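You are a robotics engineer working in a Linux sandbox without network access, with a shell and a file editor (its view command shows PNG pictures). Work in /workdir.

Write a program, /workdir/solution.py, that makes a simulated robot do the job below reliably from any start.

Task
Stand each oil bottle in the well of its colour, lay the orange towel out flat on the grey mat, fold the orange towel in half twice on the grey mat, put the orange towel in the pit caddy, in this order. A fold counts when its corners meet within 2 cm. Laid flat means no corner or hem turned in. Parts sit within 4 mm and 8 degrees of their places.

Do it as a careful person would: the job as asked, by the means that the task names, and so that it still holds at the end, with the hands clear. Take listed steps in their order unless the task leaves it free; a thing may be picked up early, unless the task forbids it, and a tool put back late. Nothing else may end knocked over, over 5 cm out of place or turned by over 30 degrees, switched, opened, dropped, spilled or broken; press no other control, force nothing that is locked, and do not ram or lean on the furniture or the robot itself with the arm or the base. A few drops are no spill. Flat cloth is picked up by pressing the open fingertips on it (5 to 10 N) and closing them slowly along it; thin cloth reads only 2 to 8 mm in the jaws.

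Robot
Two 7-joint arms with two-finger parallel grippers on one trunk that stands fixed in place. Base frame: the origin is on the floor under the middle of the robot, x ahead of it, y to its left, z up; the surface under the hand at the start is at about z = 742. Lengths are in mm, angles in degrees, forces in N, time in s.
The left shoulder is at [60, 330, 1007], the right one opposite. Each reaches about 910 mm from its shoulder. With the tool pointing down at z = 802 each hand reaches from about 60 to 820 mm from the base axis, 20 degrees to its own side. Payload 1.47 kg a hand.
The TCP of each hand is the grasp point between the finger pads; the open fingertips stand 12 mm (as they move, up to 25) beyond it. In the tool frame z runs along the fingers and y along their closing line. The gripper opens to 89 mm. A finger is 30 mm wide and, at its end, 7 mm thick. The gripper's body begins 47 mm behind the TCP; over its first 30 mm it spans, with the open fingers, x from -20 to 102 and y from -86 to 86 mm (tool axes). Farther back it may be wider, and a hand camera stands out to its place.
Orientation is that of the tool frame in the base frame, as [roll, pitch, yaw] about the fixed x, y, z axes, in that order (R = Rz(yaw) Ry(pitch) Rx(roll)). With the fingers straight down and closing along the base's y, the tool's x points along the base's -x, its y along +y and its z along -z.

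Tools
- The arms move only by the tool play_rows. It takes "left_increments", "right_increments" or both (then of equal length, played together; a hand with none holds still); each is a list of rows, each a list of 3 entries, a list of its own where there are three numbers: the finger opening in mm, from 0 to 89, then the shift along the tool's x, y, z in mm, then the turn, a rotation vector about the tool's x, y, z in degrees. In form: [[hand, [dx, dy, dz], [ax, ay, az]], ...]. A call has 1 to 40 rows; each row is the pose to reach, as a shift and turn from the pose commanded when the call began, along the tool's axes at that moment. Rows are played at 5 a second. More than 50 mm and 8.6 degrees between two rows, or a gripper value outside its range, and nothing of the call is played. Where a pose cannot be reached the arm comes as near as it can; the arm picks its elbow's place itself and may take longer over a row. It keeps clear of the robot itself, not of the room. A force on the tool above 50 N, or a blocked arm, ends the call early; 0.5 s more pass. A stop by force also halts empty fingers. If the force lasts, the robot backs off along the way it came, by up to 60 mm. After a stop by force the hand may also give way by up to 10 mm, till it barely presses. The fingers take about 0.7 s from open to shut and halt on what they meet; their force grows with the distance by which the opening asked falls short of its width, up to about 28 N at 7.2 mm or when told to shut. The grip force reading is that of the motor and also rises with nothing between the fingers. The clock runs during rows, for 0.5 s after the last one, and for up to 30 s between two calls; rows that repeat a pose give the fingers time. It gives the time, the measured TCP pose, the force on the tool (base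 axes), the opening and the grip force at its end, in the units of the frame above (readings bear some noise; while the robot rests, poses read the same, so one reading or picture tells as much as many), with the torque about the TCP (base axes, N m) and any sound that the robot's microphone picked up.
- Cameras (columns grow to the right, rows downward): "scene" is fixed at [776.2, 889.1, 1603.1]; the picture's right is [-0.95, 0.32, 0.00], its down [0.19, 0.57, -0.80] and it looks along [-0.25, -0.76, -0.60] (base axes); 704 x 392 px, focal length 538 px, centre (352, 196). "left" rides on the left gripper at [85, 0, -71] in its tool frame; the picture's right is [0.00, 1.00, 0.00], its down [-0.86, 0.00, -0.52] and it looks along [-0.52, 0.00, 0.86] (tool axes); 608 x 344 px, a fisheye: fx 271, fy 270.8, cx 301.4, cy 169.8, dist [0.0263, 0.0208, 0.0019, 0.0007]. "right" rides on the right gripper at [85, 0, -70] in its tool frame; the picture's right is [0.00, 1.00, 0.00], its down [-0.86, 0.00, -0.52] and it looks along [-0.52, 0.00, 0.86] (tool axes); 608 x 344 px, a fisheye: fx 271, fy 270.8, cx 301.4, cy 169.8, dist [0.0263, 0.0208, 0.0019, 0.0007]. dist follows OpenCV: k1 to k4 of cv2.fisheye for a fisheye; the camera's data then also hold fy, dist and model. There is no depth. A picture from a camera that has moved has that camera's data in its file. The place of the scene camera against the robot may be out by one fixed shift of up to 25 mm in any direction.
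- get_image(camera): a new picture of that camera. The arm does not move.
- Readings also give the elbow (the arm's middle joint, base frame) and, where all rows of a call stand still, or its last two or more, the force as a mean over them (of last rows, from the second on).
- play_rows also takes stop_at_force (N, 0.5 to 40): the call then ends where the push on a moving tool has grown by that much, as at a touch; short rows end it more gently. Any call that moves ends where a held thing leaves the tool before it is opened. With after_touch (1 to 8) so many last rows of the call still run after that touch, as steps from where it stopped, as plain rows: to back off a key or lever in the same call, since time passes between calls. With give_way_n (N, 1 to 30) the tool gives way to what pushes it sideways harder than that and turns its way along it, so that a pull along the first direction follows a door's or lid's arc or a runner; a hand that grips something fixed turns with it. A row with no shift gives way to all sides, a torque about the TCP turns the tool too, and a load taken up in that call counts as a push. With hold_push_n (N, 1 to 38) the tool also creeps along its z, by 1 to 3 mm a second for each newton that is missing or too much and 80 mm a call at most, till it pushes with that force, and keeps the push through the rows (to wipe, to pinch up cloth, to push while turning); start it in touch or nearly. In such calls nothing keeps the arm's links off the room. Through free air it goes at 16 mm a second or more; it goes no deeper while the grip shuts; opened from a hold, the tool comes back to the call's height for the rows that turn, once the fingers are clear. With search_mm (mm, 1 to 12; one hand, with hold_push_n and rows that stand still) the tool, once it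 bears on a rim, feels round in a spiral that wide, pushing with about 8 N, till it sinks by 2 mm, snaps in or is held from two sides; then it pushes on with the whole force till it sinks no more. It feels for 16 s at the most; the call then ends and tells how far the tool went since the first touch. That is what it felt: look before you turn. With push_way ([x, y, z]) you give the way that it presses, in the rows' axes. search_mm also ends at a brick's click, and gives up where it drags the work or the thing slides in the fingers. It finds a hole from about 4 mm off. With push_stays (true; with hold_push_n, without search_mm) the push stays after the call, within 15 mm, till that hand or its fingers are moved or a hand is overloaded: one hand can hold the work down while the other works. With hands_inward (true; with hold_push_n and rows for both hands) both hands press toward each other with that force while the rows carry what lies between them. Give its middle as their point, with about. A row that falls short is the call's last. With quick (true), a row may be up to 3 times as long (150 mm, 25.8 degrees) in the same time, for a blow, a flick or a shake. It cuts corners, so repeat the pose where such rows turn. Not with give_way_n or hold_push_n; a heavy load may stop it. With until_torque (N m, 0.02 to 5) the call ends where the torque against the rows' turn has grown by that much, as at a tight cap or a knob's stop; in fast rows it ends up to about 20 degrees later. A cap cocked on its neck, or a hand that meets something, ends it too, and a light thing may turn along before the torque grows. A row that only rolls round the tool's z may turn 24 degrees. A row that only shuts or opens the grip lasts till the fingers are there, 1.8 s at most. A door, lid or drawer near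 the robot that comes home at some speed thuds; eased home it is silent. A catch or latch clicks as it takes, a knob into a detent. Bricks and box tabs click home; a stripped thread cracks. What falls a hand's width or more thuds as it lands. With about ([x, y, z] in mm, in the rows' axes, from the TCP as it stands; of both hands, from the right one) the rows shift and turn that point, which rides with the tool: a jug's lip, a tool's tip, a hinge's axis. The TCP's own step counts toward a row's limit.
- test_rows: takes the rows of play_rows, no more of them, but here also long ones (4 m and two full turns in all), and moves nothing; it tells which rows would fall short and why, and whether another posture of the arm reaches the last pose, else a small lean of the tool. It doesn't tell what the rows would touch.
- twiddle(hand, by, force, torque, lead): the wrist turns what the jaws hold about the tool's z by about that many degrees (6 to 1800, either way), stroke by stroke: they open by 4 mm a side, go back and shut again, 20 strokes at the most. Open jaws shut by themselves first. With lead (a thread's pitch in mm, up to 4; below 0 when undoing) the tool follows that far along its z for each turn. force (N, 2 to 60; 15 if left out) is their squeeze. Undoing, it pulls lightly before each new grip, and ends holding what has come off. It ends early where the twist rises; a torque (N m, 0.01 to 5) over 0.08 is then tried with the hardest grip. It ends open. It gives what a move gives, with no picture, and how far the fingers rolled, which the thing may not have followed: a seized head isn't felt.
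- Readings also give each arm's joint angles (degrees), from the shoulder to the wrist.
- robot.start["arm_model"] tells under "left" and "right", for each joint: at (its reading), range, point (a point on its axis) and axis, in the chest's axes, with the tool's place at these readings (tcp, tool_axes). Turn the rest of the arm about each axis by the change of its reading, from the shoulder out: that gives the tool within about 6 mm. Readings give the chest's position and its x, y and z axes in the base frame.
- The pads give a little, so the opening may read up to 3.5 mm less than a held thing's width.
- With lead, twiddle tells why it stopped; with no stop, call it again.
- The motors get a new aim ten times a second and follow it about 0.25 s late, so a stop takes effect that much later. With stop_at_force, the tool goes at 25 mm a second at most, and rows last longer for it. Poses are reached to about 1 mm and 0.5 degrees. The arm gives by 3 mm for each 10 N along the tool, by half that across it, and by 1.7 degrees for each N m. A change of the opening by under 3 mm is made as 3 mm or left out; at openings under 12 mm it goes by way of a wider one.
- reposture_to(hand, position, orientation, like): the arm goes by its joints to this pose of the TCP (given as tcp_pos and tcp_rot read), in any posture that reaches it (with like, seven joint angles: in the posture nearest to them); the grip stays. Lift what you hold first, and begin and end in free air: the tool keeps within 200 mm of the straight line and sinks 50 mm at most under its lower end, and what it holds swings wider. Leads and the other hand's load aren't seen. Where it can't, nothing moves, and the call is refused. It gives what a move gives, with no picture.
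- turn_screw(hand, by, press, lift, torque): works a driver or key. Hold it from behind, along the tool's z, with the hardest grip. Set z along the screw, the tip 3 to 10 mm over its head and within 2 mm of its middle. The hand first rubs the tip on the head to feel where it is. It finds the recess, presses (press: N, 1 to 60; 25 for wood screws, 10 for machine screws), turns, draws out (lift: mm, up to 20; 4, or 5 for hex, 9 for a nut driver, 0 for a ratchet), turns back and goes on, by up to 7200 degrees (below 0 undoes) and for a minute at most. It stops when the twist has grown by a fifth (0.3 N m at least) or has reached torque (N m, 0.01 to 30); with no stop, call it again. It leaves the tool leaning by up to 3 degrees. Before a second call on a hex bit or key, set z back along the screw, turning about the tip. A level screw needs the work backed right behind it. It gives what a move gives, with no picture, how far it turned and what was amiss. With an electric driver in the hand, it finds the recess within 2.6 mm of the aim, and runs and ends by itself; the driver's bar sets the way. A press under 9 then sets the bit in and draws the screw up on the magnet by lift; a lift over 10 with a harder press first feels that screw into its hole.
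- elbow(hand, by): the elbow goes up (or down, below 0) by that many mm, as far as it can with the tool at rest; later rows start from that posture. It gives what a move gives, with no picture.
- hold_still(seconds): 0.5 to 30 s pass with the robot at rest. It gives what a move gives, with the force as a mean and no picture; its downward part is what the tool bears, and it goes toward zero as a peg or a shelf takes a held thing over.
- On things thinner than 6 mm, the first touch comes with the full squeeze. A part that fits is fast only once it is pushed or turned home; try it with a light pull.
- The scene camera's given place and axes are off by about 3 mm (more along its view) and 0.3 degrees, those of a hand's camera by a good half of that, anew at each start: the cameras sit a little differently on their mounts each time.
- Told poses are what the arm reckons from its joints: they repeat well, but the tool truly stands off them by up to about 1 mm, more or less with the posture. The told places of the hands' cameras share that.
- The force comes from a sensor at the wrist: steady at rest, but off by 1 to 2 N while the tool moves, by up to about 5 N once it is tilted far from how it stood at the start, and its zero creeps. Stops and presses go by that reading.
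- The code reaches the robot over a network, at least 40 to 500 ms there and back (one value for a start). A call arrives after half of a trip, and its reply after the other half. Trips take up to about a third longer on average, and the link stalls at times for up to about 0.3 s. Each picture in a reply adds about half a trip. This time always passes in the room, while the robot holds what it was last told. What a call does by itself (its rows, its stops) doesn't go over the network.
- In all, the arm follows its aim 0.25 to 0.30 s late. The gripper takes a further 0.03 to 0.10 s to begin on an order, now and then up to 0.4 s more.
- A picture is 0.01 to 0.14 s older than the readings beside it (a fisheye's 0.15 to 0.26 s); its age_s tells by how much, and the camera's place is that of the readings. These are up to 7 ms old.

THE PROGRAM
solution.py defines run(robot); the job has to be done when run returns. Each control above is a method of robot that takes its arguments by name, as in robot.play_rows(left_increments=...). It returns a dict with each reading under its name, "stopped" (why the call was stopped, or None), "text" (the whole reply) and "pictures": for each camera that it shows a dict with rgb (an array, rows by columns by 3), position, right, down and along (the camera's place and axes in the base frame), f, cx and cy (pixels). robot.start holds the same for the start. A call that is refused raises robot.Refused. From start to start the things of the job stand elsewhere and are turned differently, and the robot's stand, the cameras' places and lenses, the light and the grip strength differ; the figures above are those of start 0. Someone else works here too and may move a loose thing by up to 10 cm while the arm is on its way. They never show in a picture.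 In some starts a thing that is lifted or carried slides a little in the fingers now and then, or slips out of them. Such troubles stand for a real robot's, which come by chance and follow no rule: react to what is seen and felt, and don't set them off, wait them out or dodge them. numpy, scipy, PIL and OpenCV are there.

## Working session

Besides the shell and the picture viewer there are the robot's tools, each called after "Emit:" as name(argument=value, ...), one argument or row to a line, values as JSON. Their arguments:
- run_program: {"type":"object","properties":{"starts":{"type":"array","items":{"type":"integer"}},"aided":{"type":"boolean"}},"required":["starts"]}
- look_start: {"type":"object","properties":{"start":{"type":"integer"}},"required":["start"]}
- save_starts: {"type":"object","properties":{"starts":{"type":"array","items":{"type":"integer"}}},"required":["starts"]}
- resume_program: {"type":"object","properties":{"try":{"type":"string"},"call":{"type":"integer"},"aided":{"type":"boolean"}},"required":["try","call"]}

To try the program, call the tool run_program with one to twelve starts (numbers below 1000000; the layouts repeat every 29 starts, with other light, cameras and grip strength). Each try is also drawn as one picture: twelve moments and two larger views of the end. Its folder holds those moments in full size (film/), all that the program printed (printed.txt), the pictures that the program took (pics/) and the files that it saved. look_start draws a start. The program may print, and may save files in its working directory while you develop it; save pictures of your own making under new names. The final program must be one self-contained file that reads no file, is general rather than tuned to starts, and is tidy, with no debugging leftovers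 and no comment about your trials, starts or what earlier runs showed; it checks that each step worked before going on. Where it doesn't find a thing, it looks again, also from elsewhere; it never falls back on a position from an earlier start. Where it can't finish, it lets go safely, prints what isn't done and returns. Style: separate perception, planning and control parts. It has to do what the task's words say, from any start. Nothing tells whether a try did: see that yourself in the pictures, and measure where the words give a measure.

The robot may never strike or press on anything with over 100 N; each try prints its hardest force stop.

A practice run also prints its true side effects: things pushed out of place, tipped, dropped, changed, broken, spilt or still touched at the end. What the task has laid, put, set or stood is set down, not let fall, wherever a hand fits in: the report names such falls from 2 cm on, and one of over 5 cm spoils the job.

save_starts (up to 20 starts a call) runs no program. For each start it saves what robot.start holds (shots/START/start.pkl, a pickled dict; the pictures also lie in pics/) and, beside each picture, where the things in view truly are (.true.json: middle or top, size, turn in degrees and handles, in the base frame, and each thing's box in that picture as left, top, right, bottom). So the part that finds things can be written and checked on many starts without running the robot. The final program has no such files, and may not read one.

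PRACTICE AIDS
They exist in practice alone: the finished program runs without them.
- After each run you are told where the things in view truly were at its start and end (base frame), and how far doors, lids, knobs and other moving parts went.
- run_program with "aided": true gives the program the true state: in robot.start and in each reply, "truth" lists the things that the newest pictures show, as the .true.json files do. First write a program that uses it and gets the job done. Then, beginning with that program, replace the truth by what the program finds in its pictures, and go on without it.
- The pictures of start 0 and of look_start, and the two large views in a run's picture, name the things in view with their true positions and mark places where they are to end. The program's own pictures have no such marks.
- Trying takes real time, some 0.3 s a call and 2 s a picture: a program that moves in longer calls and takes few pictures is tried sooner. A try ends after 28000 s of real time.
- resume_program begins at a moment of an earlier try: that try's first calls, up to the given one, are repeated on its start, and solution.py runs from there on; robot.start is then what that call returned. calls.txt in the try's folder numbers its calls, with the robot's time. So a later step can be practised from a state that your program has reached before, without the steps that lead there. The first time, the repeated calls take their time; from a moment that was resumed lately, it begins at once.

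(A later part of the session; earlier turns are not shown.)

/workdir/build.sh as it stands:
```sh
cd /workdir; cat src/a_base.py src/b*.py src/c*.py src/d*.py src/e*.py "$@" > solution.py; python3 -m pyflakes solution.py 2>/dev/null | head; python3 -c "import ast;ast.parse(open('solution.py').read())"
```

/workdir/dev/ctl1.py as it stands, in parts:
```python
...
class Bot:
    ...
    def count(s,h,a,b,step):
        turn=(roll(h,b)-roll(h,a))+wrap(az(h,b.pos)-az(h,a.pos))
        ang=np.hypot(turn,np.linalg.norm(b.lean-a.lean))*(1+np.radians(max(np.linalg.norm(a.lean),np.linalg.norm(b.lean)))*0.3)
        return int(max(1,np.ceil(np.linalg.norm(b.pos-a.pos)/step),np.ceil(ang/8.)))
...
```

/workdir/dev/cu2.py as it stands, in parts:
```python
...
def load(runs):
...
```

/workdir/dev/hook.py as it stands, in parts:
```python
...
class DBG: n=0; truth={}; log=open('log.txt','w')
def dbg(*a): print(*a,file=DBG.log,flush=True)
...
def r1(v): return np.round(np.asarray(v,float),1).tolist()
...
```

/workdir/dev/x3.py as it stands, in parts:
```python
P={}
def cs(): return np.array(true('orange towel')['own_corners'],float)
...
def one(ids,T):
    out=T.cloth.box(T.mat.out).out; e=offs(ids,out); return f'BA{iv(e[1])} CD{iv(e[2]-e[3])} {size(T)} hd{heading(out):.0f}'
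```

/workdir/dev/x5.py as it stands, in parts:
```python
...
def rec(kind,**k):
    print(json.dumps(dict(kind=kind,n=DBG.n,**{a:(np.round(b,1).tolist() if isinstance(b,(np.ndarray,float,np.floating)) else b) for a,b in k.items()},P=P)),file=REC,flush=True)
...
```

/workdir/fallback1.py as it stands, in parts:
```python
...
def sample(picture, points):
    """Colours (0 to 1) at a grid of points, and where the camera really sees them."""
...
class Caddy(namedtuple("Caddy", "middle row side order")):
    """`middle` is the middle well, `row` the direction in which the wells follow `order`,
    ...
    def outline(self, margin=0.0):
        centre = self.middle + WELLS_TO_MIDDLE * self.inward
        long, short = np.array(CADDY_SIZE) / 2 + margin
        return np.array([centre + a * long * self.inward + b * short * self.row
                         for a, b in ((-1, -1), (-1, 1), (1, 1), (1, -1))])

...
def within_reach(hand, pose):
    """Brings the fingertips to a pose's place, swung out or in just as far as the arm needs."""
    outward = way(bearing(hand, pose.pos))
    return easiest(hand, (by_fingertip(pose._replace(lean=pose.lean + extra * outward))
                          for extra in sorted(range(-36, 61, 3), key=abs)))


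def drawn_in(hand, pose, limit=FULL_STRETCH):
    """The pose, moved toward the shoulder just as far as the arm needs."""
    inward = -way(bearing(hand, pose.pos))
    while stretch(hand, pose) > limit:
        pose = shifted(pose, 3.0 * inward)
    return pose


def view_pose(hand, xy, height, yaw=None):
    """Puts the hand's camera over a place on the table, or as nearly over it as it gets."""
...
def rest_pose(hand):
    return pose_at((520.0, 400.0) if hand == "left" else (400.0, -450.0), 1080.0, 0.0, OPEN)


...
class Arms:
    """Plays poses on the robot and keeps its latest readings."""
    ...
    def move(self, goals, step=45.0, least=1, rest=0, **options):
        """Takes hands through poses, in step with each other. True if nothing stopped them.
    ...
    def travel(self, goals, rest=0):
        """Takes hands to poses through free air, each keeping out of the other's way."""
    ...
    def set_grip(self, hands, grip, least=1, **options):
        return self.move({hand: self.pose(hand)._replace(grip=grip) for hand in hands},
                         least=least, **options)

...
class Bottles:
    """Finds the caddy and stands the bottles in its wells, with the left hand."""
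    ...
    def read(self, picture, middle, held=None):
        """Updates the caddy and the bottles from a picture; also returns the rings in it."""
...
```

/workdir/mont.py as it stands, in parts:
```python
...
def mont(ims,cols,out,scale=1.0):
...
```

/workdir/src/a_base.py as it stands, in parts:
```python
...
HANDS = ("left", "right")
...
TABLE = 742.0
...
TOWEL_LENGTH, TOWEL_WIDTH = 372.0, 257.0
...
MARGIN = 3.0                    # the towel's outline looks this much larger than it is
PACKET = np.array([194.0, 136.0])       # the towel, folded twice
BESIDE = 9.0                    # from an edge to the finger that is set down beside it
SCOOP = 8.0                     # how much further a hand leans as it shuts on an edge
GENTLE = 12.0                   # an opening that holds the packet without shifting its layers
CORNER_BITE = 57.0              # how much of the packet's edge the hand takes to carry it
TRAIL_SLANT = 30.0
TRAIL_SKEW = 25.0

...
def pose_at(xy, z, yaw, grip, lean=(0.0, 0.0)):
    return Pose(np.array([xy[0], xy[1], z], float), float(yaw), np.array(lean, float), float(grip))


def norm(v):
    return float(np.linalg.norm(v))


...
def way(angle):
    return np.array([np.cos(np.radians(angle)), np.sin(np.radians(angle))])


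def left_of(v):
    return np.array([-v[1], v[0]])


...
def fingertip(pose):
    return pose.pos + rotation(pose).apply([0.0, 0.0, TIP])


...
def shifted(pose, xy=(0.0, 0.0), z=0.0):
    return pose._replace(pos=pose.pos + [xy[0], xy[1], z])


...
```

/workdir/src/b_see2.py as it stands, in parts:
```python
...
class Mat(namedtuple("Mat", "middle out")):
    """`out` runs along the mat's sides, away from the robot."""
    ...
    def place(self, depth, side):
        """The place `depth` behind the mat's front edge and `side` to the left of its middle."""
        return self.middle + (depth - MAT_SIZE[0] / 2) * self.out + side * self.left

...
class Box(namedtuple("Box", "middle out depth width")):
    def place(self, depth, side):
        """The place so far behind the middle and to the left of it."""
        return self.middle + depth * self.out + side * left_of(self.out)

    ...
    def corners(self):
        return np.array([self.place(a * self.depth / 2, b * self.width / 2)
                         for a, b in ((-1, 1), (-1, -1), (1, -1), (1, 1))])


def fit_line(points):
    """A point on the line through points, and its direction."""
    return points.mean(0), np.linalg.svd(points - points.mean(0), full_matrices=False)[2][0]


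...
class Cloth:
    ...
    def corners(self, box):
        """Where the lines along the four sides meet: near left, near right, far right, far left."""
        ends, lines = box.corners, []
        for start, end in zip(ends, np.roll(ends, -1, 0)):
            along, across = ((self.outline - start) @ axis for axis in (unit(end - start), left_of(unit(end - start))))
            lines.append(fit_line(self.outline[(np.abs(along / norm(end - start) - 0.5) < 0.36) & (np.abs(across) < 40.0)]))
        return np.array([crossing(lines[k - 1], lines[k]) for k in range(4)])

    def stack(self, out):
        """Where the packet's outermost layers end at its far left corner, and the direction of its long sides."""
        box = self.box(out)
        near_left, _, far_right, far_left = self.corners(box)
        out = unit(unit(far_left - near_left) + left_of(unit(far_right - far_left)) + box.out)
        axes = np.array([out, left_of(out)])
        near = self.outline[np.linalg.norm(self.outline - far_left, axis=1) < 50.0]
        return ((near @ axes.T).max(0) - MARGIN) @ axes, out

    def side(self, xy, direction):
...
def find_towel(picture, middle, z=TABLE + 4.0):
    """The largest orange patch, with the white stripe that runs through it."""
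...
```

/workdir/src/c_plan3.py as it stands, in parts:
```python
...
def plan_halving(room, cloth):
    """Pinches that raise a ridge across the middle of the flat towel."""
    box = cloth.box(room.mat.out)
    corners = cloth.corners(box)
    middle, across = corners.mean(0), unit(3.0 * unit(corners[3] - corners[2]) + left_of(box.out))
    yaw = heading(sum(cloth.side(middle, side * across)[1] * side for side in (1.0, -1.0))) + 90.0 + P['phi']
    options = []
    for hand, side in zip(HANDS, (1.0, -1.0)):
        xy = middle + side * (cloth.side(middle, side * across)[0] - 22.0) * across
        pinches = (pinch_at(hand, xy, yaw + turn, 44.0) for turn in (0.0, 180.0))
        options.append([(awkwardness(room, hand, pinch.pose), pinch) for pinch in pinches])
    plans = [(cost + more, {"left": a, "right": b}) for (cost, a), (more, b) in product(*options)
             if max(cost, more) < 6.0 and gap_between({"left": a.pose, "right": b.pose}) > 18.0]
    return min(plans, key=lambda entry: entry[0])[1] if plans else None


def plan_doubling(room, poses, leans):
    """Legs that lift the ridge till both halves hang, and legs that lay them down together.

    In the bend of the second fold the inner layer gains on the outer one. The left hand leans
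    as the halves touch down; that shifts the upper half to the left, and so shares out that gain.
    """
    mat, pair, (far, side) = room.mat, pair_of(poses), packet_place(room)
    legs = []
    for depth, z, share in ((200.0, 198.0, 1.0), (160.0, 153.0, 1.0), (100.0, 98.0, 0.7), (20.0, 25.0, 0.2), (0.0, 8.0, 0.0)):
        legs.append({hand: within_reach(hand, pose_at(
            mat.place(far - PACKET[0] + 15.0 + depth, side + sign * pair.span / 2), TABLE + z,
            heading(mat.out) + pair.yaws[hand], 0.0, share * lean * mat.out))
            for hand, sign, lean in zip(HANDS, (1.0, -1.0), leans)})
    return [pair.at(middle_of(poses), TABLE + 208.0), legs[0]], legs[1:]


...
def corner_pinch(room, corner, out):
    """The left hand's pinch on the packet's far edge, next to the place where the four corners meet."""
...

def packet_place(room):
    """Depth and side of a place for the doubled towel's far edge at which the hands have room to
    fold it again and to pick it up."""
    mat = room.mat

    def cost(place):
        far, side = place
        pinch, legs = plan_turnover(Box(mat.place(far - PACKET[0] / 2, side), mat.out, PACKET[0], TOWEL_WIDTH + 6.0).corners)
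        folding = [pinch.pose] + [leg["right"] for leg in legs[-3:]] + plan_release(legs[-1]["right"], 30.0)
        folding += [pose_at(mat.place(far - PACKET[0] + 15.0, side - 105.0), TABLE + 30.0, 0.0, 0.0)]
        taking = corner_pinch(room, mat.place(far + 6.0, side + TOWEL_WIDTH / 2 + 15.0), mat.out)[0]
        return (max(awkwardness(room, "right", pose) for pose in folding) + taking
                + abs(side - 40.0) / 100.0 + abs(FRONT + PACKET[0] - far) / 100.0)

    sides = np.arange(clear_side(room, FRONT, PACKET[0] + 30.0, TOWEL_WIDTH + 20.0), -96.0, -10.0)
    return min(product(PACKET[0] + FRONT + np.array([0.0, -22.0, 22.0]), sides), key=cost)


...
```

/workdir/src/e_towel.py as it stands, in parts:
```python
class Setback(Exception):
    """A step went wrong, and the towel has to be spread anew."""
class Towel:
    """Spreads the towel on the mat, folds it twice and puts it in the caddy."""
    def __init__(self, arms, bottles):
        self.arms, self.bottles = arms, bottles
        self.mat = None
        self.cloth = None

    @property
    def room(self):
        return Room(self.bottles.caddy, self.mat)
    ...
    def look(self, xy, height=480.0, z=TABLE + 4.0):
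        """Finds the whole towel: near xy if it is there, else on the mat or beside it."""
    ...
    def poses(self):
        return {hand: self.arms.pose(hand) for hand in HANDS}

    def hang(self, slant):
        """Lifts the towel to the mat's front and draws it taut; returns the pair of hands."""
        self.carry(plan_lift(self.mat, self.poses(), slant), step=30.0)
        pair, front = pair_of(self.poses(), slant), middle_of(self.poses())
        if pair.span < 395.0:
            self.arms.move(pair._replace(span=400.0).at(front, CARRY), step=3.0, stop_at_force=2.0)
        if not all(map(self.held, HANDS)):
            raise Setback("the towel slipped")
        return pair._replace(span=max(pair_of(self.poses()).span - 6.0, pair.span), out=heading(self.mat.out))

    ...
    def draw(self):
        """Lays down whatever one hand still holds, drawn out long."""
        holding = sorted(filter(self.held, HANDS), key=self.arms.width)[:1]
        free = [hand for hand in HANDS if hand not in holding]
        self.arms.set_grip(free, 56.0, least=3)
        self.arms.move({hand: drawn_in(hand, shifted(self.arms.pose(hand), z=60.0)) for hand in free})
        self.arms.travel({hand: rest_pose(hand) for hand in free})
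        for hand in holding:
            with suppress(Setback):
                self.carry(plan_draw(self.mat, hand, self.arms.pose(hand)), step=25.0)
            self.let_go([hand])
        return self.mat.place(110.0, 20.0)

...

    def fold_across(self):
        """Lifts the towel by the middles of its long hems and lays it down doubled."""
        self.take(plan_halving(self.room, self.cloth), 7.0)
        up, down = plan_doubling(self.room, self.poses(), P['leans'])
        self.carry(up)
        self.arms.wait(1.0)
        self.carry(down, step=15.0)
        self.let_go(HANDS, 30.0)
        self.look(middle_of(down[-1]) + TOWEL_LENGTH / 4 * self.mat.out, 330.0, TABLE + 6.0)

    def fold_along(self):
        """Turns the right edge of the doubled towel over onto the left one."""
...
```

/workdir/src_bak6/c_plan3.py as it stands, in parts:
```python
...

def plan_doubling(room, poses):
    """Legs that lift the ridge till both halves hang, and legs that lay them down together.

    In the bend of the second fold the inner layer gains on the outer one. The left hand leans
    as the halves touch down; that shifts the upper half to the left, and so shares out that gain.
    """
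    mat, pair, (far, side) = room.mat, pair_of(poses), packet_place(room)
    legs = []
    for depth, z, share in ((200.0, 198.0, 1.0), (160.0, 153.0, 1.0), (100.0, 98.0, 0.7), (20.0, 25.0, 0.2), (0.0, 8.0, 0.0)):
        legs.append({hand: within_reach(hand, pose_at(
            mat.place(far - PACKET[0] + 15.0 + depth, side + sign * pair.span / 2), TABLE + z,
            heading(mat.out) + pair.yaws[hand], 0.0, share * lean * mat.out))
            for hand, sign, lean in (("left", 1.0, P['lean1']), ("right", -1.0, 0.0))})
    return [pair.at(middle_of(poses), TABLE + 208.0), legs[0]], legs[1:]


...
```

```bash
cd /workdir; cp -r src src_bak7; python - <<'EOF'
import re
s=open('src/b_see2.py').read() if 'class Cloth' in open('src/b_see2.py').read() else None
print(s is not None)
EOF
cat >> src/b_see2.py <<'EOF'


def halving_gap(cloth, out):
    """About how far apart the corners of the doubled towel are: layers that are out of line make
    its outline longer, wider or less square."""
    box = cloth.box(out)
    _, _, far_right, far_left = cloth.corners(box)
    return max(0.8 * (norm(far_left - far_right) - TOWEL_WIDTH), 2.0 * abs(box.depth - TOWEL_LENGTH / 2 - 5.0),
               390.0 * (1.0 - cloth.area / (box.depth * box.width)))


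def packet_gap(cloth, out):
    """The same for the towel that is folded twice."""
    box = cloth.box(out)
    return max(1.2 * abs(box.depth - TOWEL_LENGTH / 2), 1.13 * abs(box.width - TOWEL_WIDTH / 2),
               200.0 * (1.0 - cloth.area / (box.depth * box.width)))


def inner_edge(picture, corner, along, inward, runs):
    """How far inside the packet's corner the innermost of its layers ends, on the side that runs
    `along` from there. Each layer's edge shows as a straight step in the shade."""
    depths, runs = np.arange(-8.0, 40.0, 0.5), np.arange(*runs)
    slopes, steps = np.linspace(-0.25, 0.25, 11), []
    for slope in slopes:
        xy = (corner + runs[:, None, None] * along
              + (depths + slope * (runs - runs.mean())[:, None])[..., None] * inward)
        rgb, seen = sample(picture, np.dstack([xy, np.full(xy.shape[:2], TABLE + PACKET_HEIGHT)]))
        shade = cv2.GaussianBlur(np.log(rgb[..., 0] + 2.0 * rgb[..., 1] + 0.05), (0, 0), 1.8, sigmaY=1.0)
        steps.append(np.abs((np.gradient(shade, 0.5, axis=1) * seen).mean(0)))
    step = np.max(steps, axis=0)
    peaks = np.flatnonzero((step > 0.045) & (step == cv2.dilate(step, np.ones((7, 1))).ravel()))
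    if not len(peaks):
        return 0.0
    return depths[peaks[-1]] - slopes[np.argmax(steps, axis=0)[peaks[-1]]] * (runs.mean() - 8.0)


def top_gap(picture, corner, out):
    """How far the top layer's corner is from the outermost ones, in a close picture of the packet."""
    return float(np.hypot(inner_edge(picture, corner, -out, -left_of(out), (14.0, 48.0)) + 1.5,
                          inner_edge(picture, corner, -left_of(out), -out, (24.0, 62.0))))
EOF
sed -i 's/^BESIDE = 9.0 /PACKET_HEIGHT = 20.0\nBESIDE = 9.0 /' src/a_base.py
sh build.sh dev/x3.py
cat > dev/an13.py <<'EOF'
import sys,glob,json,pickle; sys.path.insert(0,'/workdir/dev')
from show import *
rows=[];E=[]
for run in sys.argv[1:]:
  for f in sorted(glob.glob(f'/workdir/runs/{run}*/rec.txt')):
    R=[json.loads(l) for l in open(f)]
    pic=lambda n:pickle.load(open(glob.glob(f[:-7]+f"v_{n:02d}_*")[0],'rb'))['pic']
    for i,r in enumerate(R):
        if r['kind']=='one': h=halving_gap(find_towel(pic(r['n']),np.array(r['c'])[:,:2].mean(0)-[90,0],TABLE+6),way(0.))
        if r['kind']!='close': continue
        q=R[i-1]; c=np.array(r['c'])[:,:2]; w=max(norm(a-b) for a,b in combinations(c,2)); dg=np.linalg.norm(c-c[3],axis=1).max()
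        out=way(q['inw']) if q['kind']=='stow' else way(0.)
        cl=find_towel(pic(q['n']),c.mean(0),TABLE+(14 if q['kind']=='stow' else 12)); S0,o=cl.stack(out); g=packet_gap(cl,out)
        p=pic(r['n']); c2=find_towel(p,S0,TABLE+14); M=np.array([o,left_of(o)])
        S=((c2.outline[np.linalg.norm(c2.outline-S0,axis=1)<50]@M.T).max(0)-MARGIN)@M
        t=top_gap(p,S,o); a=inner_edge(p,S,-o,-left_of(o),(14.,48.)); b=inner_edge(p,S,-left_of(o),-o,(24.,62.)); D=(c@M.T).max(0)-c[3]@M.T
        if w<35: E.append((t-dg,b-D[0],a-D[1],q['kind']=='stow',*((S@M.T)-(c@M.T).max(0))))
        rows.append((q['kind'],max(h,g,t),f"{f[-11:-8]} {r['n']} {q['kind']} est {max(h,g,t):.1f} w {w:.0f} | h{h:.0f} g{g:.0f} t{t:.0f}/{dg:.0f} ({b:.0f},{a:.0f})/({D[0]:.0f},{D[1]:.0f})"))
for r in sorted(rows):
    if r[1]<23: print(r[2])
E=np.array(E); np.set_printoptions(precision=1,suppress=True)
for k in (0,1): print(np.median(E[E[:,3]==k],0),E[E[:,3]==k].std(0),(E[:,3]==k).sum())
EOF
python dev/an13.py 080 082 087
```

```text
True
150 48 stow est 13.6 w 15 | h12 g11 t14/14 (-0,12)/(3,14)
985 47 stow est 14.1 w 17 | h14 g13 t12/11 (-2,11)/(3,10)
857 46 stow est 14.6 w 18 | h8 g15 t14/16 (-1,12)/(2,16)
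951 44 stow est 15.0 w 17 | h10 g15 t8/9 (0,7)/(4,7)
159 33 stow est 15.2 w 14 | h10 g15 t10/12 (-2,8)/(2,12)
159 50 stow est 15.2 w 14 | h15 g14 t9/13 (-1,8)/(2,13)
820 38 stow est 15.9 w 16 | h14 g15 t16/14 (11,10)/(12,10)
951 56 stow est 15.9 w 14 | h11 g14 t16/14 (5,14)/(6,13)
277 53 stow est 16.0 w 17 | h16 g12 t16/17 (15,2)/(17,6)
039 31 stow est 16.2 w 16 | h12 g15 t16/11 (-4,14)/(8,10)
704 50 stow est 16.5 w 16 | h13 g16 t12/16 (-2,10)/(1,13)
078 40 stow est 16.9 w 17 | h17 g15 t10/9 (2,8)/(4,7)
414 45 stow est 17.1 w 17 | h17 g13 t9/9 (2,8)/(4,9)
704 36 stow est 17.1 w 17 | h17 g16 t14/16 (10,8)/(12,11)
839 37 stow est 17.2 w 16 | h11 g17 t17/16 (4,15)/(4,16)
673 33 stow est 17.4 w 18 | h14 g17 t14/11 (6,12)/(10,10)
568 31 stow est 17.6 w 19 | h15 g18 t15/11 (-6,12)/(7,9)
277 34 stow est 17.8 w 17 | h9 g18 t16/17 (9,12)/(12,12)
857 30 stow est 18.1 w 26 | h10 g18 t17/26 (-1,15)/(5,19)
078 43 stow est 18.7 w 20 | h17 g19 t10/11 (-1,8)/(2,9)
192 53 stow est 18.7 w 27 | h11 g18 t19/19 (8,15)/(10,13)
277 37 stow est 18.9 w 18 | h9 g14 t19/18 (12,13)/(13,13)
710 34 stow est 18.9 w 17 | h19 g12 t9/17 (-0,8)/(4,12)
710 37 stow est 18.9 w 19 | h19 g14 t12/16 (-3,10)/(1,10)
692 31 stow est 19.2 w 26 | h10 g19 t18/25 (-2,17)/(6,15)
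275 34 stow est 19.4 w 16 | h9 g13 t19/16 (3,18)/(7,16)
288 48 stow est 19.6 w 19 | h11 g19 t20/19 (4,18)/(8,18)
568 34 stow est 20.1 w 19 | h15 g20 t15/12 (11,8)/(11,9)
414 31 stow est 20.1 w 20 | h11 g15 t20/20 (-1,19)/(1,20)
840 54 stow est 20.4 w 14 | h10 g14 t20/14 (-2,19)/(0,14)
004 30 stow est 20.9 w 12 | h21 g16 t7/8 (6,3)/(8,7)
004 33 stow est 20.9 w 23 | h21 g18 t9/18 (-6,5)/(4,3)
692 45 stow est 21.2 w 17 | h12 g12 t21/17 (6,19)/(8,16)
274 29 stow est 21.5 w 20 | h8 g14 t22/20 (-6,19)/(2,20)
277 56 stow est 21.6 w 19 | h16 g22 t21/19 (21,0)/(19,2)
840 51 stow est 21.6 w 18 | h10 g16 t22/18 (-4,20)/(2,18)
275 46 stow est 21.6 w 13 | h10 g15 t22/13 (-2,20)/(6,12)
643 51 stow est 21.6 w 22 | h10 g16 t22/22 (-6,19)/(0,21)
643 48 stow est 21.7 w 22 | h10 g17 t22/22 (5,20)/(5,21)
499 39 stow est 21.8 w 24 | h10 g22 t15/24 (-2,14)/(2,11)
576 31 stow est 21.9 w 19 | h12 g19 t22/19 (3,20)/(7,18)
853 35 stow est 22.3 w 17 | h13 g15 t22/17 (9,19)/(11,14)
704 47 two est 13.3 w 14 | h13 g13 t9/14 (2,8)/(4,14)
951 41 two est 13.8 w 19 | h10 g14 t7/11 (2,6)/(8,7)
839 34 two est 14.3 w 13 | h11 g14 t12/13 (3,10)/(4,12)
787 37 two est 14.7 w 18 | h13 g9 t15/18 (6,12)/(8,16)
951 27 two est 14.9 w 16 | h10 g13 t15/16 (-4,13)/(1,16)
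240 30 two est 14.9 w 21 | h15 g12 t13/16 (2,12)/(4,14)
159 30 two est 15.0 w 13 | h10 g15 t9/10 (2,7)/(4,9)
673 30 two est 15.1 w 17 | h14 g14 t15/14 (8,12)/(10,12)
288 45 two est 15.5 w 17 | h11 g16 t15/17 (2,14)/(6,17)
159 47 two est 15.5 w 15 | h15 g16 t9/11 (-2,8)/(1,11)
277 51 two est 16.0 w 17 | h16 g14 t15/17 (13,5)/(15,10)
576 28 two est 16.1 w 18 | h12 g13 t16/18 (7,13)/(8,16)
985 44 two est 16.4 w 19 | h14 g16 t8/12 (3,6)/(3,12)
499 36 two est 16.5 w 13 | h10 g16 t13/13 (2,11)/(3,13)
639 29 two est 16.7 w 85 | h12 g17 t12/73 (4,10)/(6,13)
820 35 two est 16.7 w 16 | h14 g17 t12/13 (7,8)/(9,10)
039 43 two est 16.8 w 20 | h12 g10 t17/20 (2,15)/(7,20)
820 47 two est 16.9 w 95 | h10 g17 t16/95 (16,-2)/(11,94)
078 38 two est 17.0 w 18 | h17 g17 t11/12 (7,7)/(10,7)
274 48 two est 17.0 w 17 | h15 g12 t17/17 (1,16)/(4,17)
414 42 two est 17.1 w 17 | h17 g11 t8/11 (2,6)/(4,11)
704 33 two est 17.1 w 16 | h17 g7 t13/16 (6,10)/(10,14)
150 29 two est 17.8 w 18 | h17 g18 t17/18 (6,14)/(8,16)
643 46 two est 17.8 w 23 | h10 g17 t18/23 (-4,16)/(0,21)
288 32 two est 17.9 w 17 | h14 g14 t18/17 (6,15)/(8,15)
853 32 two est 18.3 w 18 | h13 g10 t18/18 (8,15)/(8,16)
192 30 two est 18.4 w 17 | h14 g18 t18/17 (6,15)/(9,15)
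951 53 two est 18.5 w 19 | h11 g14 t18/19 (-2,17)/(2,19)
702 31 two est 18.5 w 19 | h9 g19 t17/19 (1,15)/(5,18)
275 43 two est 18.7 w 22 | h10 g15 t19/22 (-1,17)/(3,22)
568 29 two est 18.7 w 20 | h15 g17 t19/20 (6,16)/(10,18)
078 29 two est 18.8 w 63 | h19 g16 t8/61 (7,4)/(8,7)
710 32 two est 18.9 w 22 | h19 g15 t8/13 (5,5)/(9,7)
702 53 two est 18.9 w 18 | h12 g19 t17/18 (-1,15)/(2,17)
985 30 two est 18.9 w 21 | h10 g15 t19/20 (7,16)/(8,18)
274 27 two est 19.0 w 20 | h8 g13 t19/20 (-1,18)/(3,20)
037 56 two est 19.2 w 15 | h7 g19 t15/15 (0,14)/(5,14)
692 42 two est 19.2 w 21 | h12 g10 t19/21 (3,18)/(5,21)
277 32 two est 19.3 w 19 | h9 g19 t19/19 (10,15)/(13,14)
039 28 two est 19.6 w 20 | h12 g12 t20/20 (9,16)/(10,17)
692 28 two est 19.6 w 22 | h10 g19 t20/22 (2,18)/(6,22)
853 46 two est 19.6 w 50 | h20 g13 t12/50 (-1,11)/(0,10)
275 31 two est 19.6 w 20 | h9 g14 t20/20 (-0,18)/(4,20)
037 39 two est 19.9 w 21 | h8 g14 t20/21 (-4,18)/(1,21)
800 52 two est 20.0 w 24 | h15 g15 t20/24 (16,10)/(21,12)
787 52 two est 20.1 w 18 | h11 g10 t20/18 (7,17)/(7,17)
857 27 two est 20.2 w 22 | h10 g20 t17/22 (-3,16)/(1,22)
800 32 two est 20.2 w 19 | h12 g20 t18/19 (6,16)/(10,18)
857 43 two est 20.5 w 18 | h8 g20 t14/18 (-1,13)/(5,17)
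004 27 two est 20.9 w 22 | h21 g12 t16/15 (9,12)/(12,15)
414 28 two est 21.0 w 20 | h11 g21 t17/20 (-2,15)/(2,20)
840 49 two est 21.5 w 20 | h10 g19 t21/20 (9,18)/(12,20)
839 50 two est 21.5 w 21 | h13 g15 t22/21 (15,14)/(18,16)
317 47 two est 22.0 w 29 | h20 g22 t13/27 (-1,12)/(4,14)
192 50 two est 22.2 w 18 | h11 g22 t15/18 (10,10)/(14,14)
576 42 two est 22.7 w 26 | h11 g15 t23/26 (-2,21)/(4,26)
150 45 two est 22.9 w 18 | h12 g23 t9/12 (2,8)/(6,10)
[-1.8 -3.6 -2.5  0.  -2.9 -2. ] [4.7 1.6 1.9 0.  1.4 2.3] 65
[-0.3 -3.4 -0.7  1.  -2.7 -0. ] [5.9 4.  2.8 0.  1.8 2.5] 67
```

```bash
cd /workdir; grep -n "pic \|SEAT\|NOPICK\|survey\|PUTBACK\|thud" runs/082_start89932/log.txt | cut -c1-170 | tail -42; sed -n 1,3p runs/082_start89932/calls.txt; grep -n "get_image" runs/082_start89932/calls.txt | sed -n 14,24p; cat runs/082_start89932/printed.txt | tail -5; cat mont.py; python - <<'EOF'
import pickle,glob,cv2,sys
sys.path.insert(0,'/workdir')
from mont import mont
ims=[]
for n in (16,17,18,19,20,21):
    d=pickle.load(open(glob.glob(f'/workdir/runs/082_start89932/v_{n:02d}_*')[0],'rb')); ims.append(d['pic']['rgb'][...,::-1].copy())
    print(n,[t for t in d['truth'] if 'purple' in t['name']])
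mont(ims,2,'/workdir/pics/m.png',1)
EOF
```

```text
8:survey Caddy(middle=array([527.50586681,  47.4200067 ]), row=array([-0.05095789,  0.9987008 ]), side=-1, order=('purple', 'blue', 'red', 'yellow', 'green')) {'red': arr
11:pic 3 left [[342, -12, 743], [445, 57, 749], [400, 90, 757], [358, -112, 766]] 0.28
17:pic 4 left [[342, -12, 743], [445, 57, 749], [400, 90, 757], [358, -112, 766]] 0.28
20:pic 5 left [[342, -12, 743], [445, 57, 749], [400, 90, 757], [358, -112, 766]] 0.28
23:pic 6 left [[342, -12, 743], [445, 57, 749], [400, 90, 757], [358, -112, 766]] 0.28
27:SEAT green (0, 0) 0.0
32:pic 7 left [[342, -12, 743], [445, 57, 749], [400, 90, 757], [358, -112, 766]] 0.28
38:pic 8 left [[342, -12, 743], [445, 57, 749], [400, 90, 757], [358, -112, 766]] 0.28
41:pic 9 left [[342, -12, 743], [445, 57, 749], [400, 90, 757], [358, -112, 766]] 0.28
46:SEAT yellow (0, 0) -0.3
51:pic 10 left [[342, -12, 743], [445, 57, 749], [400, 90, 757], [358, -112, 766]] 0.28
57:pic 11 left [[342, -12, 743], [445, 57, 749], [400, 90, 757], [358, -112, 766]] 0.28
60:pic 12 left [[342, -12, 743], [445, 57, 749], [400, 90, 757], [358, -112, 766]] 0.28
65:SEAT red (0, 0) -1.3
70:pic 13 left [[342, -12, 743], [445, 57, 749], [400, 90, 757], [358, -112, 766]] 0.28
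76:pic 14 left [[342, -12, 743], [445, 57, 749], [400, 90, 757], [358, -112, 766]] 0.28
79:pic 15 left [[342, -12, 743], [445, 57, 749], [400, 90, 757], [358, -112, 766]] 0.28
84:SEAT blue (0, 0) -0.5
89:pic 16 left [[342, -12, 743], [445, 57, 749], [400, 90, 757], [358, -112, 766]] 0.28
95:pic 17 left [[342, -12, 743], [445, 57, 749], [400, 90, 757], [358, -112, 766]] 0.28
99:pic 18 left [[342, -12, 743], [445, 57, 749], [400, 90, 757], [358, -112, 766]] 0.28
100:survey Caddy(middle=array([527.12300911,  46.9836323 ]), row=array([-0.04527767,  0.99897444]), side=-1, order=('purple', 'blue', 'red', 'yellow', 'green')) {'red': a
102:pic 19 left [[342, -12, 743], [445, 57, 749], [400, 90, 757], [358, -112, 766]] 0.28
103:survey Caddy(middle=array([526.99487735,  48.55331802]), row=array([-0.04506775,  0.99898393]), side=-1, order=('purple', 'blue', 'red', 'yellow', 'green')) {'red': a
105:pic 20 left [[342, -12, 743], [445, 57, 749], [400, 90, 757], [358, -112, 766]] 0.28
106:survey Caddy(middle=array([526.74790313,  46.45567654]), row=array([-0.04537158,  0.99897018]), side=-1, order=('purple', 'blue', 'red', 'yellow', 'green')) {'red': a
108:pic 21 left [[342, -12, 743], [445, 57, 749], [400, 90, 757], [358, -112, 766]] 0.28
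109:survey Caddy(middle=array([527.46776556,  47.06337258]), row=array([-0.04527275,  0.99897466]), side=-1, order=('purple', 'blue', 'red', 'yellow', 'green')) {'red': a
111:pic 22 left [[342, -12, 743], [445, 57, 749], [400, 90, 757], [358, -112, 766]] 0.28
112:survey Caddy(middle=array([527.20706243,  47.00249774]), row=array([-0.04605753,  0.99893879]), side=-1, order=('purple', 'blue', 'red', 'yellow', 'green')) {'red': a
114:pic 23 left [[342, -12, 743], [445, 57, 749], [400, 90, 757], [358, -112, 766]] 0.28
115:survey Caddy(middle=array([526.94417031,  48.38067975]), row=array([-0.04429322,  0.99901857]), side=-1, order=('purple', 'blue', 'red', 'yellow', 'green')) {'red': a
117:pic 24 left [[342, -12, 743], [445, 57, 749], [400, 90, 757], [358, -112, 766]] 0.28
118:survey Caddy(middle=array([526.67832216,  46.23389631]), row=array([-0.04782255,  0.99885585]), side=-1, order=('purple', 'blue', 'red', 'yellow', 'green')) {'red': a
120:pic 25 left [[342, -12, 743], [445, 57, 749], [400, 90, 757], [358, -112, 766]] 0.28
121:survey Caddy(middle=array([527.46970084,  47.36346627]), row=array([-0.04440753,  0.9990135 ]), side=-1, order=('purple', 'blue', 'red', 'yellow', 'green')) {'red': a
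123:pic 26 left [[342, -12, 743], [445, 57, 749], [400, 90, 757], [358, -112, 766]] 0.28
124:survey Caddy(middle=array([527.10701388,  47.04077202]), row=array([-0.04452133,  0.99900843]), side=-1, order=('purple', 'blue', 'red', 'yellow', 'green')) {'red': a
126:pic 27 left [[342, -12, 743], [445, 57, 749], [400, 90, 757], [358, -112, 766]] 0.28
127:survey Caddy(middle=array([526.90668738,  48.44015848]), row=array([-0.04437397,  0.99901499]), side=-1, order=('purple', 'blue', 'red', 'yellow', 'green')) {'red': a
129:pic 28 left [[342, -12, 743], [445, 57, 749], [400, 90, 757], [358, -112, 766]] 0.28
130:survey Caddy(middle=array([526.45800418,  45.94454307]), row=array([-0.04713825,  0.99888837]), side=-1, order=('purple', 'blue', 'red', 'yellow', 'green')) {'red': a
1 3.1 s reposture_to
2 6.8 s reposture_to
3 8.9 s play_rows
64:64 92.6 s get_image
67:67 95.8 s get_image
74:74 106.0 s get_image
80:80 114.3 s get_image
84:84 119.5 s get_image
86:86 122.4 s get_image
88:88 126.4 s get_image
90:90 129.3 s get_image
92:92 131.0 s get_image
94:94 133.9 s get_image
96:96 137.9 s get_image
    B=Bottles(A); B.stand_all()
                  ~~~~~~~~~~~^^
  File "solution.py", line 1478, in stand_all
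    raise GiveUp("not every bottle could be stood in its well")
<run_path>.GiveUp: not every bottle could be stood in its well
import sys,cv2,numpy as np
def mont(ims,cols,out,scale=1.0):
    h=max(i.shape[0] for i in ims); w=max(i.shape[1] for i in ims)
    l=[]
    for i in ims:
        c=np.zeros((h,w,3),np.uint8); c[:i.shape[0],:i.shape[1]]=i; l.append(c)
    while len(l)%cols: l.append(np.zeros((h,w,3),np.uint8))
    m=np.vstack([np.hstack(l[i:i+cols]) for i in range(0,len(l),cols)])
    if scale!=1: m=cv2.resize(m,None,fx=scale,fy=scale,interpolation=cv2.INTER_CUBIC if scale>1 else cv2.INTER_AREA)
    cv2.imwrite(out,m)
if __name__=='__main__':
    cols=int(sys.argv[1]); sc=float(sys.argv[2]); ims=[]
    for f in sys.argv[3:]:
        im=cv2.imread(f); cv2.putText(im,f.split('/')[-1][:-4],(5,18),0,0.55,(0,255,255),1,cv2.LINE_AA); ims.append(im)
    mont(ims,cols,'/workdir/pics/m.png',sc)
16 [{'name': 'purple capped oil', 'centre': [636.0, 81.0, 791.0], 'size': [26.0, 26.0, 95.0], 'yaw': -87.0, 'tilt': 0, 'foot_top_z': [744.0, 839.0]}]
17 [{'name': 'purple capped oil', 'centre': [611.0, 7.0, 757.0], 'size': [26.0, 26.0, 95.0], 'yaw': -87.0, 'tilt': 90, 'foot_top_z': [742.0, 772.0]}]
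18 [{'name': 'purple capped oil', 'centre': [611.0, 7.0, 757.0], 'size': [26.0, 26.0, 95.0], 'yaw': -87.0, 'tilt': 90, 'foot_top_z': [742.0, 772.0]}]
19 [{'name': 'purple capped oil', 'centre': [611.0, 7.0, 757.0], 'size': [26.0, 26.0, 95.0], 'yaw': -87.0, 'tilt': 90, 'foot_top_z': [742.0, 772.0]}]
20 [{'name': 'purple capped oil', 'centre': [611.0, 7.0, 757.0], 'size': [26.0, 26.0, 95.0], 'yaw': -87.0, 'tilt': 90, 'foot_top_z': [742.0, 772.0]}]
21 [{'name': 'purple capped oil', 'centre': [611.0, 7.0, 757.0], 'size': [26.0, 26.0, 95.0], 'yaw': -87.0, 'tilt': 90, 'foot_top_z': [742.0, 772.0]}]
```

View /workdir/pics/m.png

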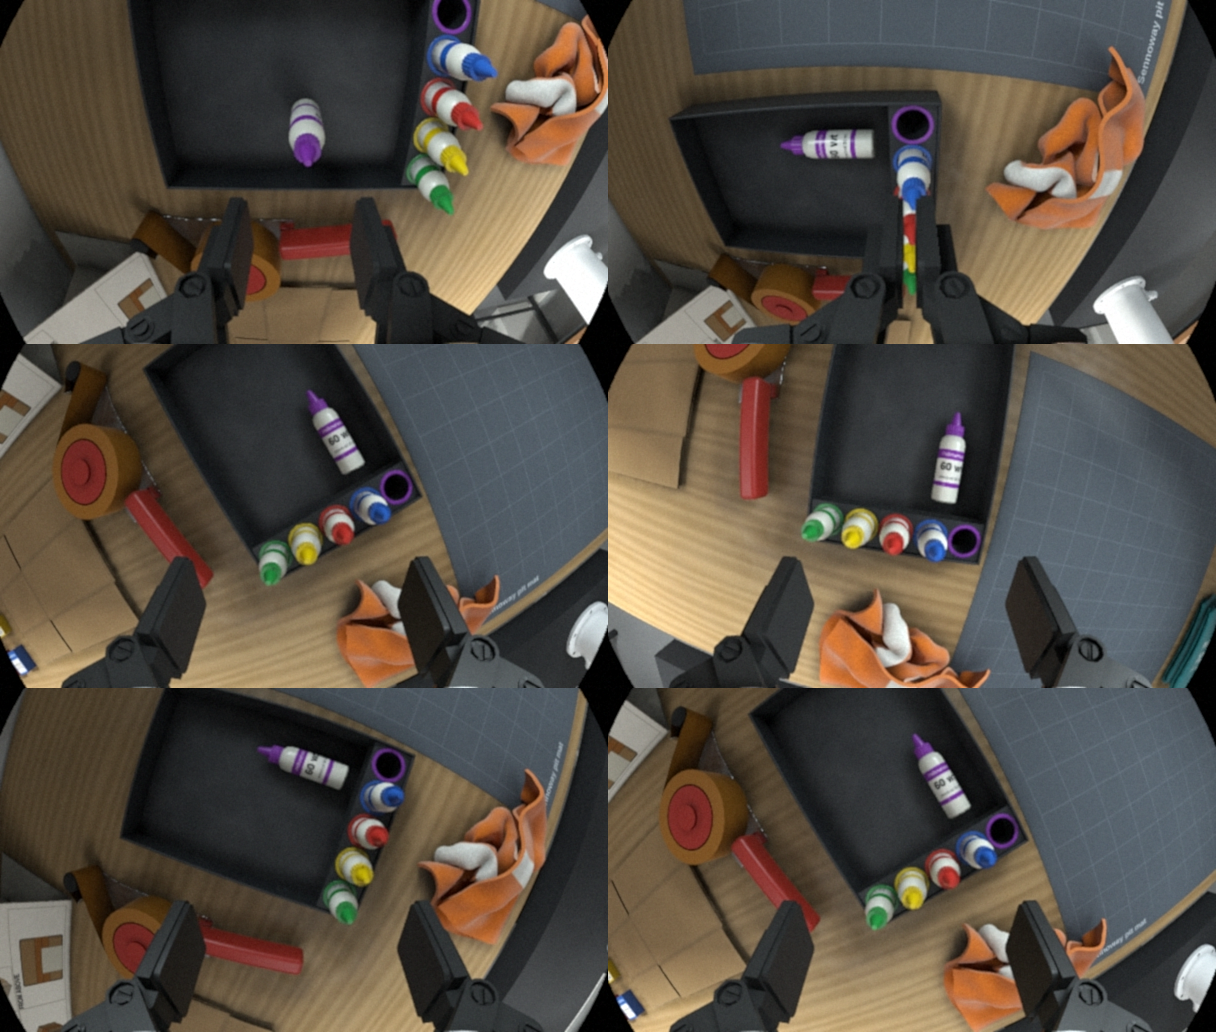

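```bash
cd /workdir; python - <<'EOF'
def sub(f,a,b):
    s=open(f).read(); assert s.count(a)==1,(f,a,s.count(a)); open(f,'w').write(s.replace(a,b))
sub('src/b_see2.py','''            lines.append(fit_line(self.outline[(np.abs(along / norm(end - start) - 0.5) < 0.36) & (np.abs(across) < 40.0)]))
''','''            points = self.outline[(np.abs(along / norm(end - start) - 0.5) < 0.36) & (np.abs(across) < 40.0)]
            lines.append(fit_line(points if len(points) > 10 else np.array([start, end])))
''')
sub('src/b_see2.py','''        axes = np.array([out, left_of(out)])
        near = self.outline[np.linalg.norm(self.outline - far_left, axis=1) < 50.0]
        return ((near @ axes.T).max(0) - MARGIN) @ axes, out
''','''        return self.outermost(far_left, out), out

    def outermost(self, xy, out):
        """The corner of the outline's part near a place: as far out and to the left as that part reaches."""
        axes, distances = np.array([out, left_of(out)]), np.linalg.norm(self.outline - xy, axis=1)
        return ((self.outline[distances < distances.min() + 47.0] @ axes.T).max(0) - MARGIN) @ axes
''')
sub('src/b_see2.py','''inner_edge(picture, corner, -left_of(out), -out, (24.0, 62.0))))''','''inner_edge(picture, corner, -left_of(out), -out, (24.0, 62.0)) + 2.0))''')
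sub('src/c_plan3.py',"+ 90.0 + P['phi']","+ 90.0 - RIDGE_SKEW")
sub('src/c_plan3.py',"def plan_doubling(room, poses, leans):","def plan_doubling(room, poses):")
sub('src/c_plan3.py',"zip(HANDS, (1.0, -1.0), leans)","zip(HANDS, (1.0, -1.0), (65.0, 0.0))")
sub('src/c_plan3.py','''    In the bend of the second fold the inner layer gains on the outer one. The left hand leans
    as the halves touch down; that shifts the upper half to the left, and so shares out that gain.
''','''    In the bend of the second fold the inner layer gains on the outer one. The ridge is pinched a
    little askew, and the left hand leans as the halves touch down: both shift the upper half to
    the left, and so share out that gain.
''')
sub('src/a_base.py',"TRAIL_SLANT = 30.0\n","RIDGE_SKEW = 4.5\nTRAIL_SLANT = 30.0\n")
sub('src/a_base.py',"PACKET_HEIGHT = 20.0\n","PACKET_HEIGHT = 20.0\nNEAT = 18.0                     # corners that seem this close are surely within the 20 allowed\n")
sub('src/e_towel.py',"self.poses(), P['leans'])","self.poses())")
sub('src/e_towel.py','''        self.cloth = None

''','''        self.cloth = None
        self.allowed = NEAT

''')
sub('src/e_towel.py','''        holding = sorted(filter(self.held, HANDS), key=self.arms.width)[:1]
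''','''        if self.arms.grip["left"] == GENTLE:
            self.arms.set_grip(["left"], 0.0, least=3)
        holding = sorted(filter(self.held, HANDS), key=self.arms.width)[:1]
''')
sub('src/e_towel.py','''    def fold_across(self):''','''    def check(self, gap):
        dbg('GAP', DBG.n, round(gap, 1))
        if gap > self.allowed:
            raise Setback("the corners don't meet")

    def check_packet(self, out):
        """Makes sure, by the packet's outline and from close by, that its four corners meet."""
        self.check(packet_gap(self.cloth, out))
        corner, out = self.cloth.stack(out)
        self.arms.travel({"right": rest_pose("right")})
        picture = self.arms.look("left", view_pose("left", corner + 10.0 * (out + left_of(out)), 200.0))
        cloth = find_towel(picture, corner, TABLE + 14.0)
        self.check(top_gap(picture, cloth.outermost(corner, out), out) if cloth else np.inf)

    def thickness(self):
        """Feels the packet next to its corners: a layer that is turned in there makes it thicker or thinner."""
        arms, pose = self.arms, plan_feel(self.room, *self.cloth.stack(self.mat.out))
        arms.travel({"left": drawn_in("left", shifted(pose, z=150.0))})
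        arms.move({"left": shifted(pose, z=55.0)})
        arms.move({"left": pose}, step=4.0, stop_at_force=2.5)
        dbg('FEEL0', r1(fingertip(arms.pose("left"))[2] - TABLE))
        arms.move({"left": arms.pose("left")}, least=8, hold_push_n=4.0)
        height = fingertip(arms.pose("left"))[2] - TABLE
        dbg('FEEL', r1(height), r1(pose.lean))
        arms.move({"left": [shifted(pose, z=55.0), drawn_in("left", shifted(pose, z=150.0))]}, step=25.0)
        return height

    def fold_across(self):''')
sub('src/e_towel.py','''330.0, TABLE + 6.0)
''','''330.0, TABLE + 6.0)
        self.check(halving_gap(self.cloth, self.mat.out))
''')
sub('src/c_plan3.py','''def packet_place(room):''','''def plan_feel(room, corner, out):
    """The left hand's pose with its shut fingertips under the packet's top, next to the four corners."""
    yaw = corner_pinch(room, corner, out)[1].pose.yaw
    return within_reach("left", pose_at(corner - 32.0 * (out + left_of(out)), TABLE, yaw, 0.0))


def packet_place(room):''')
EOF
for r in 087_start467853:45 082_start56639:28 082_start823078:28 087_start977820:46; do d=${r%:*}; n=${r#*:}; grep get_image runs/$d/calls.txt | sed -n ${n}p; grep "survey" runs/$d/log.txt | tail -1 | cut -c1-130; done; grep -h "mat\b" runs/087_start467853/v_* -a -c | head -1
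python - <<'EOF'
import pickle,glob
for d,n in (('087_start467853',45),('082_start56639',28),('082_start823078',28),('087_start977820',46)):
    tr={}
    for f in sorted(glob.glob(f'/workdir/runs/{d}/v_*'))[:n]:
        for t in pickle.load(open(f,'rb'))['truth']: tr[t['name']]=t
    print(d,[(k,t.get('centre') or t.get('top'),t.get('yaw')) for k,t in tr.items() if k in('pit caddy','grey mat')])
EOF
```

```text
489 947.1 s get_image
survey Caddy(middle=array([590.19175146,  95.08129895]), row=array([-0.06473687,  0.99790237]), side=-1, order=('purple', 'blue', 
266 541.2 s get_image
survey Caddy(middle=array([617.09146721, 174.21067125]), row=array([ 0.92988784, -0.36784318]), side=-1, order=('purple', 'blue', 
241 521.2 s get_image
survey Caddy(middle=array([563.45919495,  42.59702706]), row=array([ 0.02618551, -0.9996571 ]), side=1, order=('green', 'yellow', 
558 1110.1 s get_image
survey Caddy(middle=array([556.33617251,  89.41381798]), row=array([0.02841806, 0.99959613]), side=-1, order=('purple', 'blue', 'r
1
087_start467853 [('pit caddy', [725.0, 104.0, 744.0], 94.0), ('grey mat', [565.0, -255.0, 741.0], 90.0)]
082_start56639 [('pit caddy', [568.0, 48.0, 745.0], -22.0), ('grey mat', [465.0, -205.0, 741.0], 90.0)]
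082_start823078 [('pit caddy', [696.0, 47.0, 744.0], 91.0), ('grey mat', [565.0, -305.0, 741.0], 90.0)]
087_start977820 [('pit caddy', [692.0, 85.0, 744.0], 88.0), ('grey mat', [465.0, -255.0, 741.0], 90.0)]
```

```bash
cd /workdir; cat > dev/e88.py <<'EOF'
def run(robot):
    t=robot.start['time']
    S={947:((590.2,95.1),(-0.0647,0.9979),-1,(565,-255)),541:((617.1,174.2),(0.9299,-0.3678),-1,(465,-205)),521:((563.5,42.6),(0.0262,-0.9997),1,(565,-305)),1110:((556.3,89.4),(0.0284,0.9996),-1,(465,-255))}
    m,row,side,mat=S[min(S,key=lambda k:abs(k-t))]
    A=Arms(robot); B=Bottles(A); T=Towel(A,B); T.mat=A.mat=Mat(np.array(mat,float),way(0.))
    B.caddy=Caddy(np.array(m),np.array(row),side,('purple','blue','red','yellow','green'))
    c=T.look(T.mat.place(140.,60.),400.); T.look(c.middle,260.,TABLE+12.); print(cs().tolist())
    T.allowed=99; T.check_packet(T.mat.out)
    print('thick',T.thickness())
    corner,out=T.cloth.stack(T.mat.out); keep=T.cloth.stack
    for d in ((0,-40),(-70,0),(-70,-40),(60,0)):
        T.cloth.stack=lambda o:(corner+d[0]*out+d[1]*left_of(out),out); print(d,round(T.thickness(),1))
    T.look(c.middle,260.,TABLE+12.); print(cs().tolist())
EOF
sh build.sh dev/x3.py dev/e88.py dev/hook.py
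```

```text
(no output)
```

Emit:
resume_program(
  try="082_start823078",
  call=241,
  aided=true,
)

```text
start 823078: the program ran to its end; ended at 607 s after 38 calls; force stops 0; side effects: none; picture: runs/088_start823078/film.png
truly, at the start (base frame, mm): pit caddy middle [676.0, 47.0, 760.0], turned -89.0 degrees; green capped oil middle [625.0, -11.0, 791.0], turned -89.0 degrees; yellow capped oil middle [622.0, 101.0, 791.0], turned -89.0 degrees; red capped oil middle [674.0, 19.0, 791.0], turned -89.0 degrees; blue capped oil middle [624.0, 45.0, 791.0], turned -89.0 degrees; purple capped oil middle [673.0, 75.0, 791.0], turned -89.0 degrees; orange towel middle [386.0, 120.0, 760.0], its own corners [[385.0, 91.0, 743.0], [489.0, 131.0, 750.0], [405.0, 220.0, 757.0], [407.0, 7.0, 743.0]], 27% lying open; grey mat top [565.0, -305.0, 741.0], turned 90.0 degrees; pit caddy top [696.0, 47.0, 744.0], turned 91.0 degrees; brown spares carton right bottom flap middle [599.0, 415.0, 744.0], turned to -0.0 degrees (shut 90.0, open 0.0); brown spares carton back bottom flap middle [595.0, 445.0, 751.0], turned to 0.0 degrees (shut 90.0, open 0.0)
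truly, at the end (base frame, mm): pit caddy middle [676.0, 47.0, 760.0], turned -89.0 degrees; green capped oil middle [560.0, 116.0, 791.0], turned -98.0 degrees; yellow capped oil middle [560.0, 79.0, 791.0], turned -88.0 degrees; red capped oil middle [562.0, 44.0, 791.0], turned -89.0 degrees; blue capped oil middle [562.0, 8.0, 791.0], turned -88.0 degrees; purple capped oil middle [563.0, -26.0, 791.0], turned -88.0 degrees; orange towel middle [436.0, -181.0, 755.0], its own corners [[522.0, -125.0, 760.0], [527.0, -132.0, 746.0], [514.0, -117.0, 747.0], [477.0, -168.0, 754.0]], 27% lying open; grey mat top [565.0, -305.0, 741.0], turned 90.0 degrees; pit caddy top [696.0, 47.0, 744.0], turned 91.0 degrees; brown spares carton back bottom flap middle [595.0, 445.0, 751.0], turned to 0.0 degrees (shut 90.0, open 0.0); brown spares carton right bottom flap middle [599.0, 415.0, 744.0], turned to -0.0 degrees (shut 90.0, open 0.0); brown spares carton back wall middle [682.0, 445.0, 751.0], turned to 178.0 degrees (shut 90.0, open 0.0); brown spares carton right wall middle [682.0, 415.0, 744.0], turned to 2.0 degrees (shut 90.0, open 0.0); brown spares carton front bottom flap middle [595.0, 585.0, 742.0], turned to 0.0 degrees (shut 90.0, open 0.0); brown spares carton left bottom flap middle [599.0, 615.0, 748.0], turned to 0.0 degrees (shut 90.0, open 0.0); red tape gun middle [724.0, 252.0, 769.0], turned 10.0 degrees
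truly, parts that move: brown spares carton right bottom flap turns from 90 (shut) to 0 (open) degrees: -0 at the start, -0 to -0 on the way, -0 at the end; brown spares carton back bottom flap turns from 90 (shut) to 0 (open) degrees: 0 at the start, 0 to 0 on the way, 0 at the end; brown spares carton back wall turns from 90 (shut) to 0 (open) degrees: 178 at the start, 178 to 178 on the way, 178 at the end; brown spares carton right wall turns from 90 (shut) to 0 (open) degrees: 2 at the start, 2 to 2 on the way, 2 at the end; brown spares carton front bottom flap turns from 90 (shut) to 0 (open) degrees: 0 at the start, 0 to 0 on the way, 0 at the end; brown spares carton back top flap turns from 90 (shut) to 0 (open) degrees: 0 at the start, 0 to 0 on the way, 0 at the end; brown spares carton left bottom flap turns from 90 (shut) to 0 (open) degrees: 0 at the start, 0 to 0 on the way, 0 at the end; brown spares carton left wall turns from 90 (shut) to 0 (open) degrees: 2 at the start, 2 to 2 on the way, 2 at the end
[[520.0, -125.0, 765.0], [528.0, -133.0, 747.0], [515.0, -118.0, 748.0], [478.0, -169.0, 754.0]]
thick 16.800038077167756
(0, -40) 15.3
(-70, 0) 13.5
(-70, -40) 12.9
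(60, 0) -0.6
[[522.0, -125.0, 760.0], [527.0, -132.0, 746.0], [514.0, -117.0, 747.0], [477.0, -168.0, 754.0]]
```

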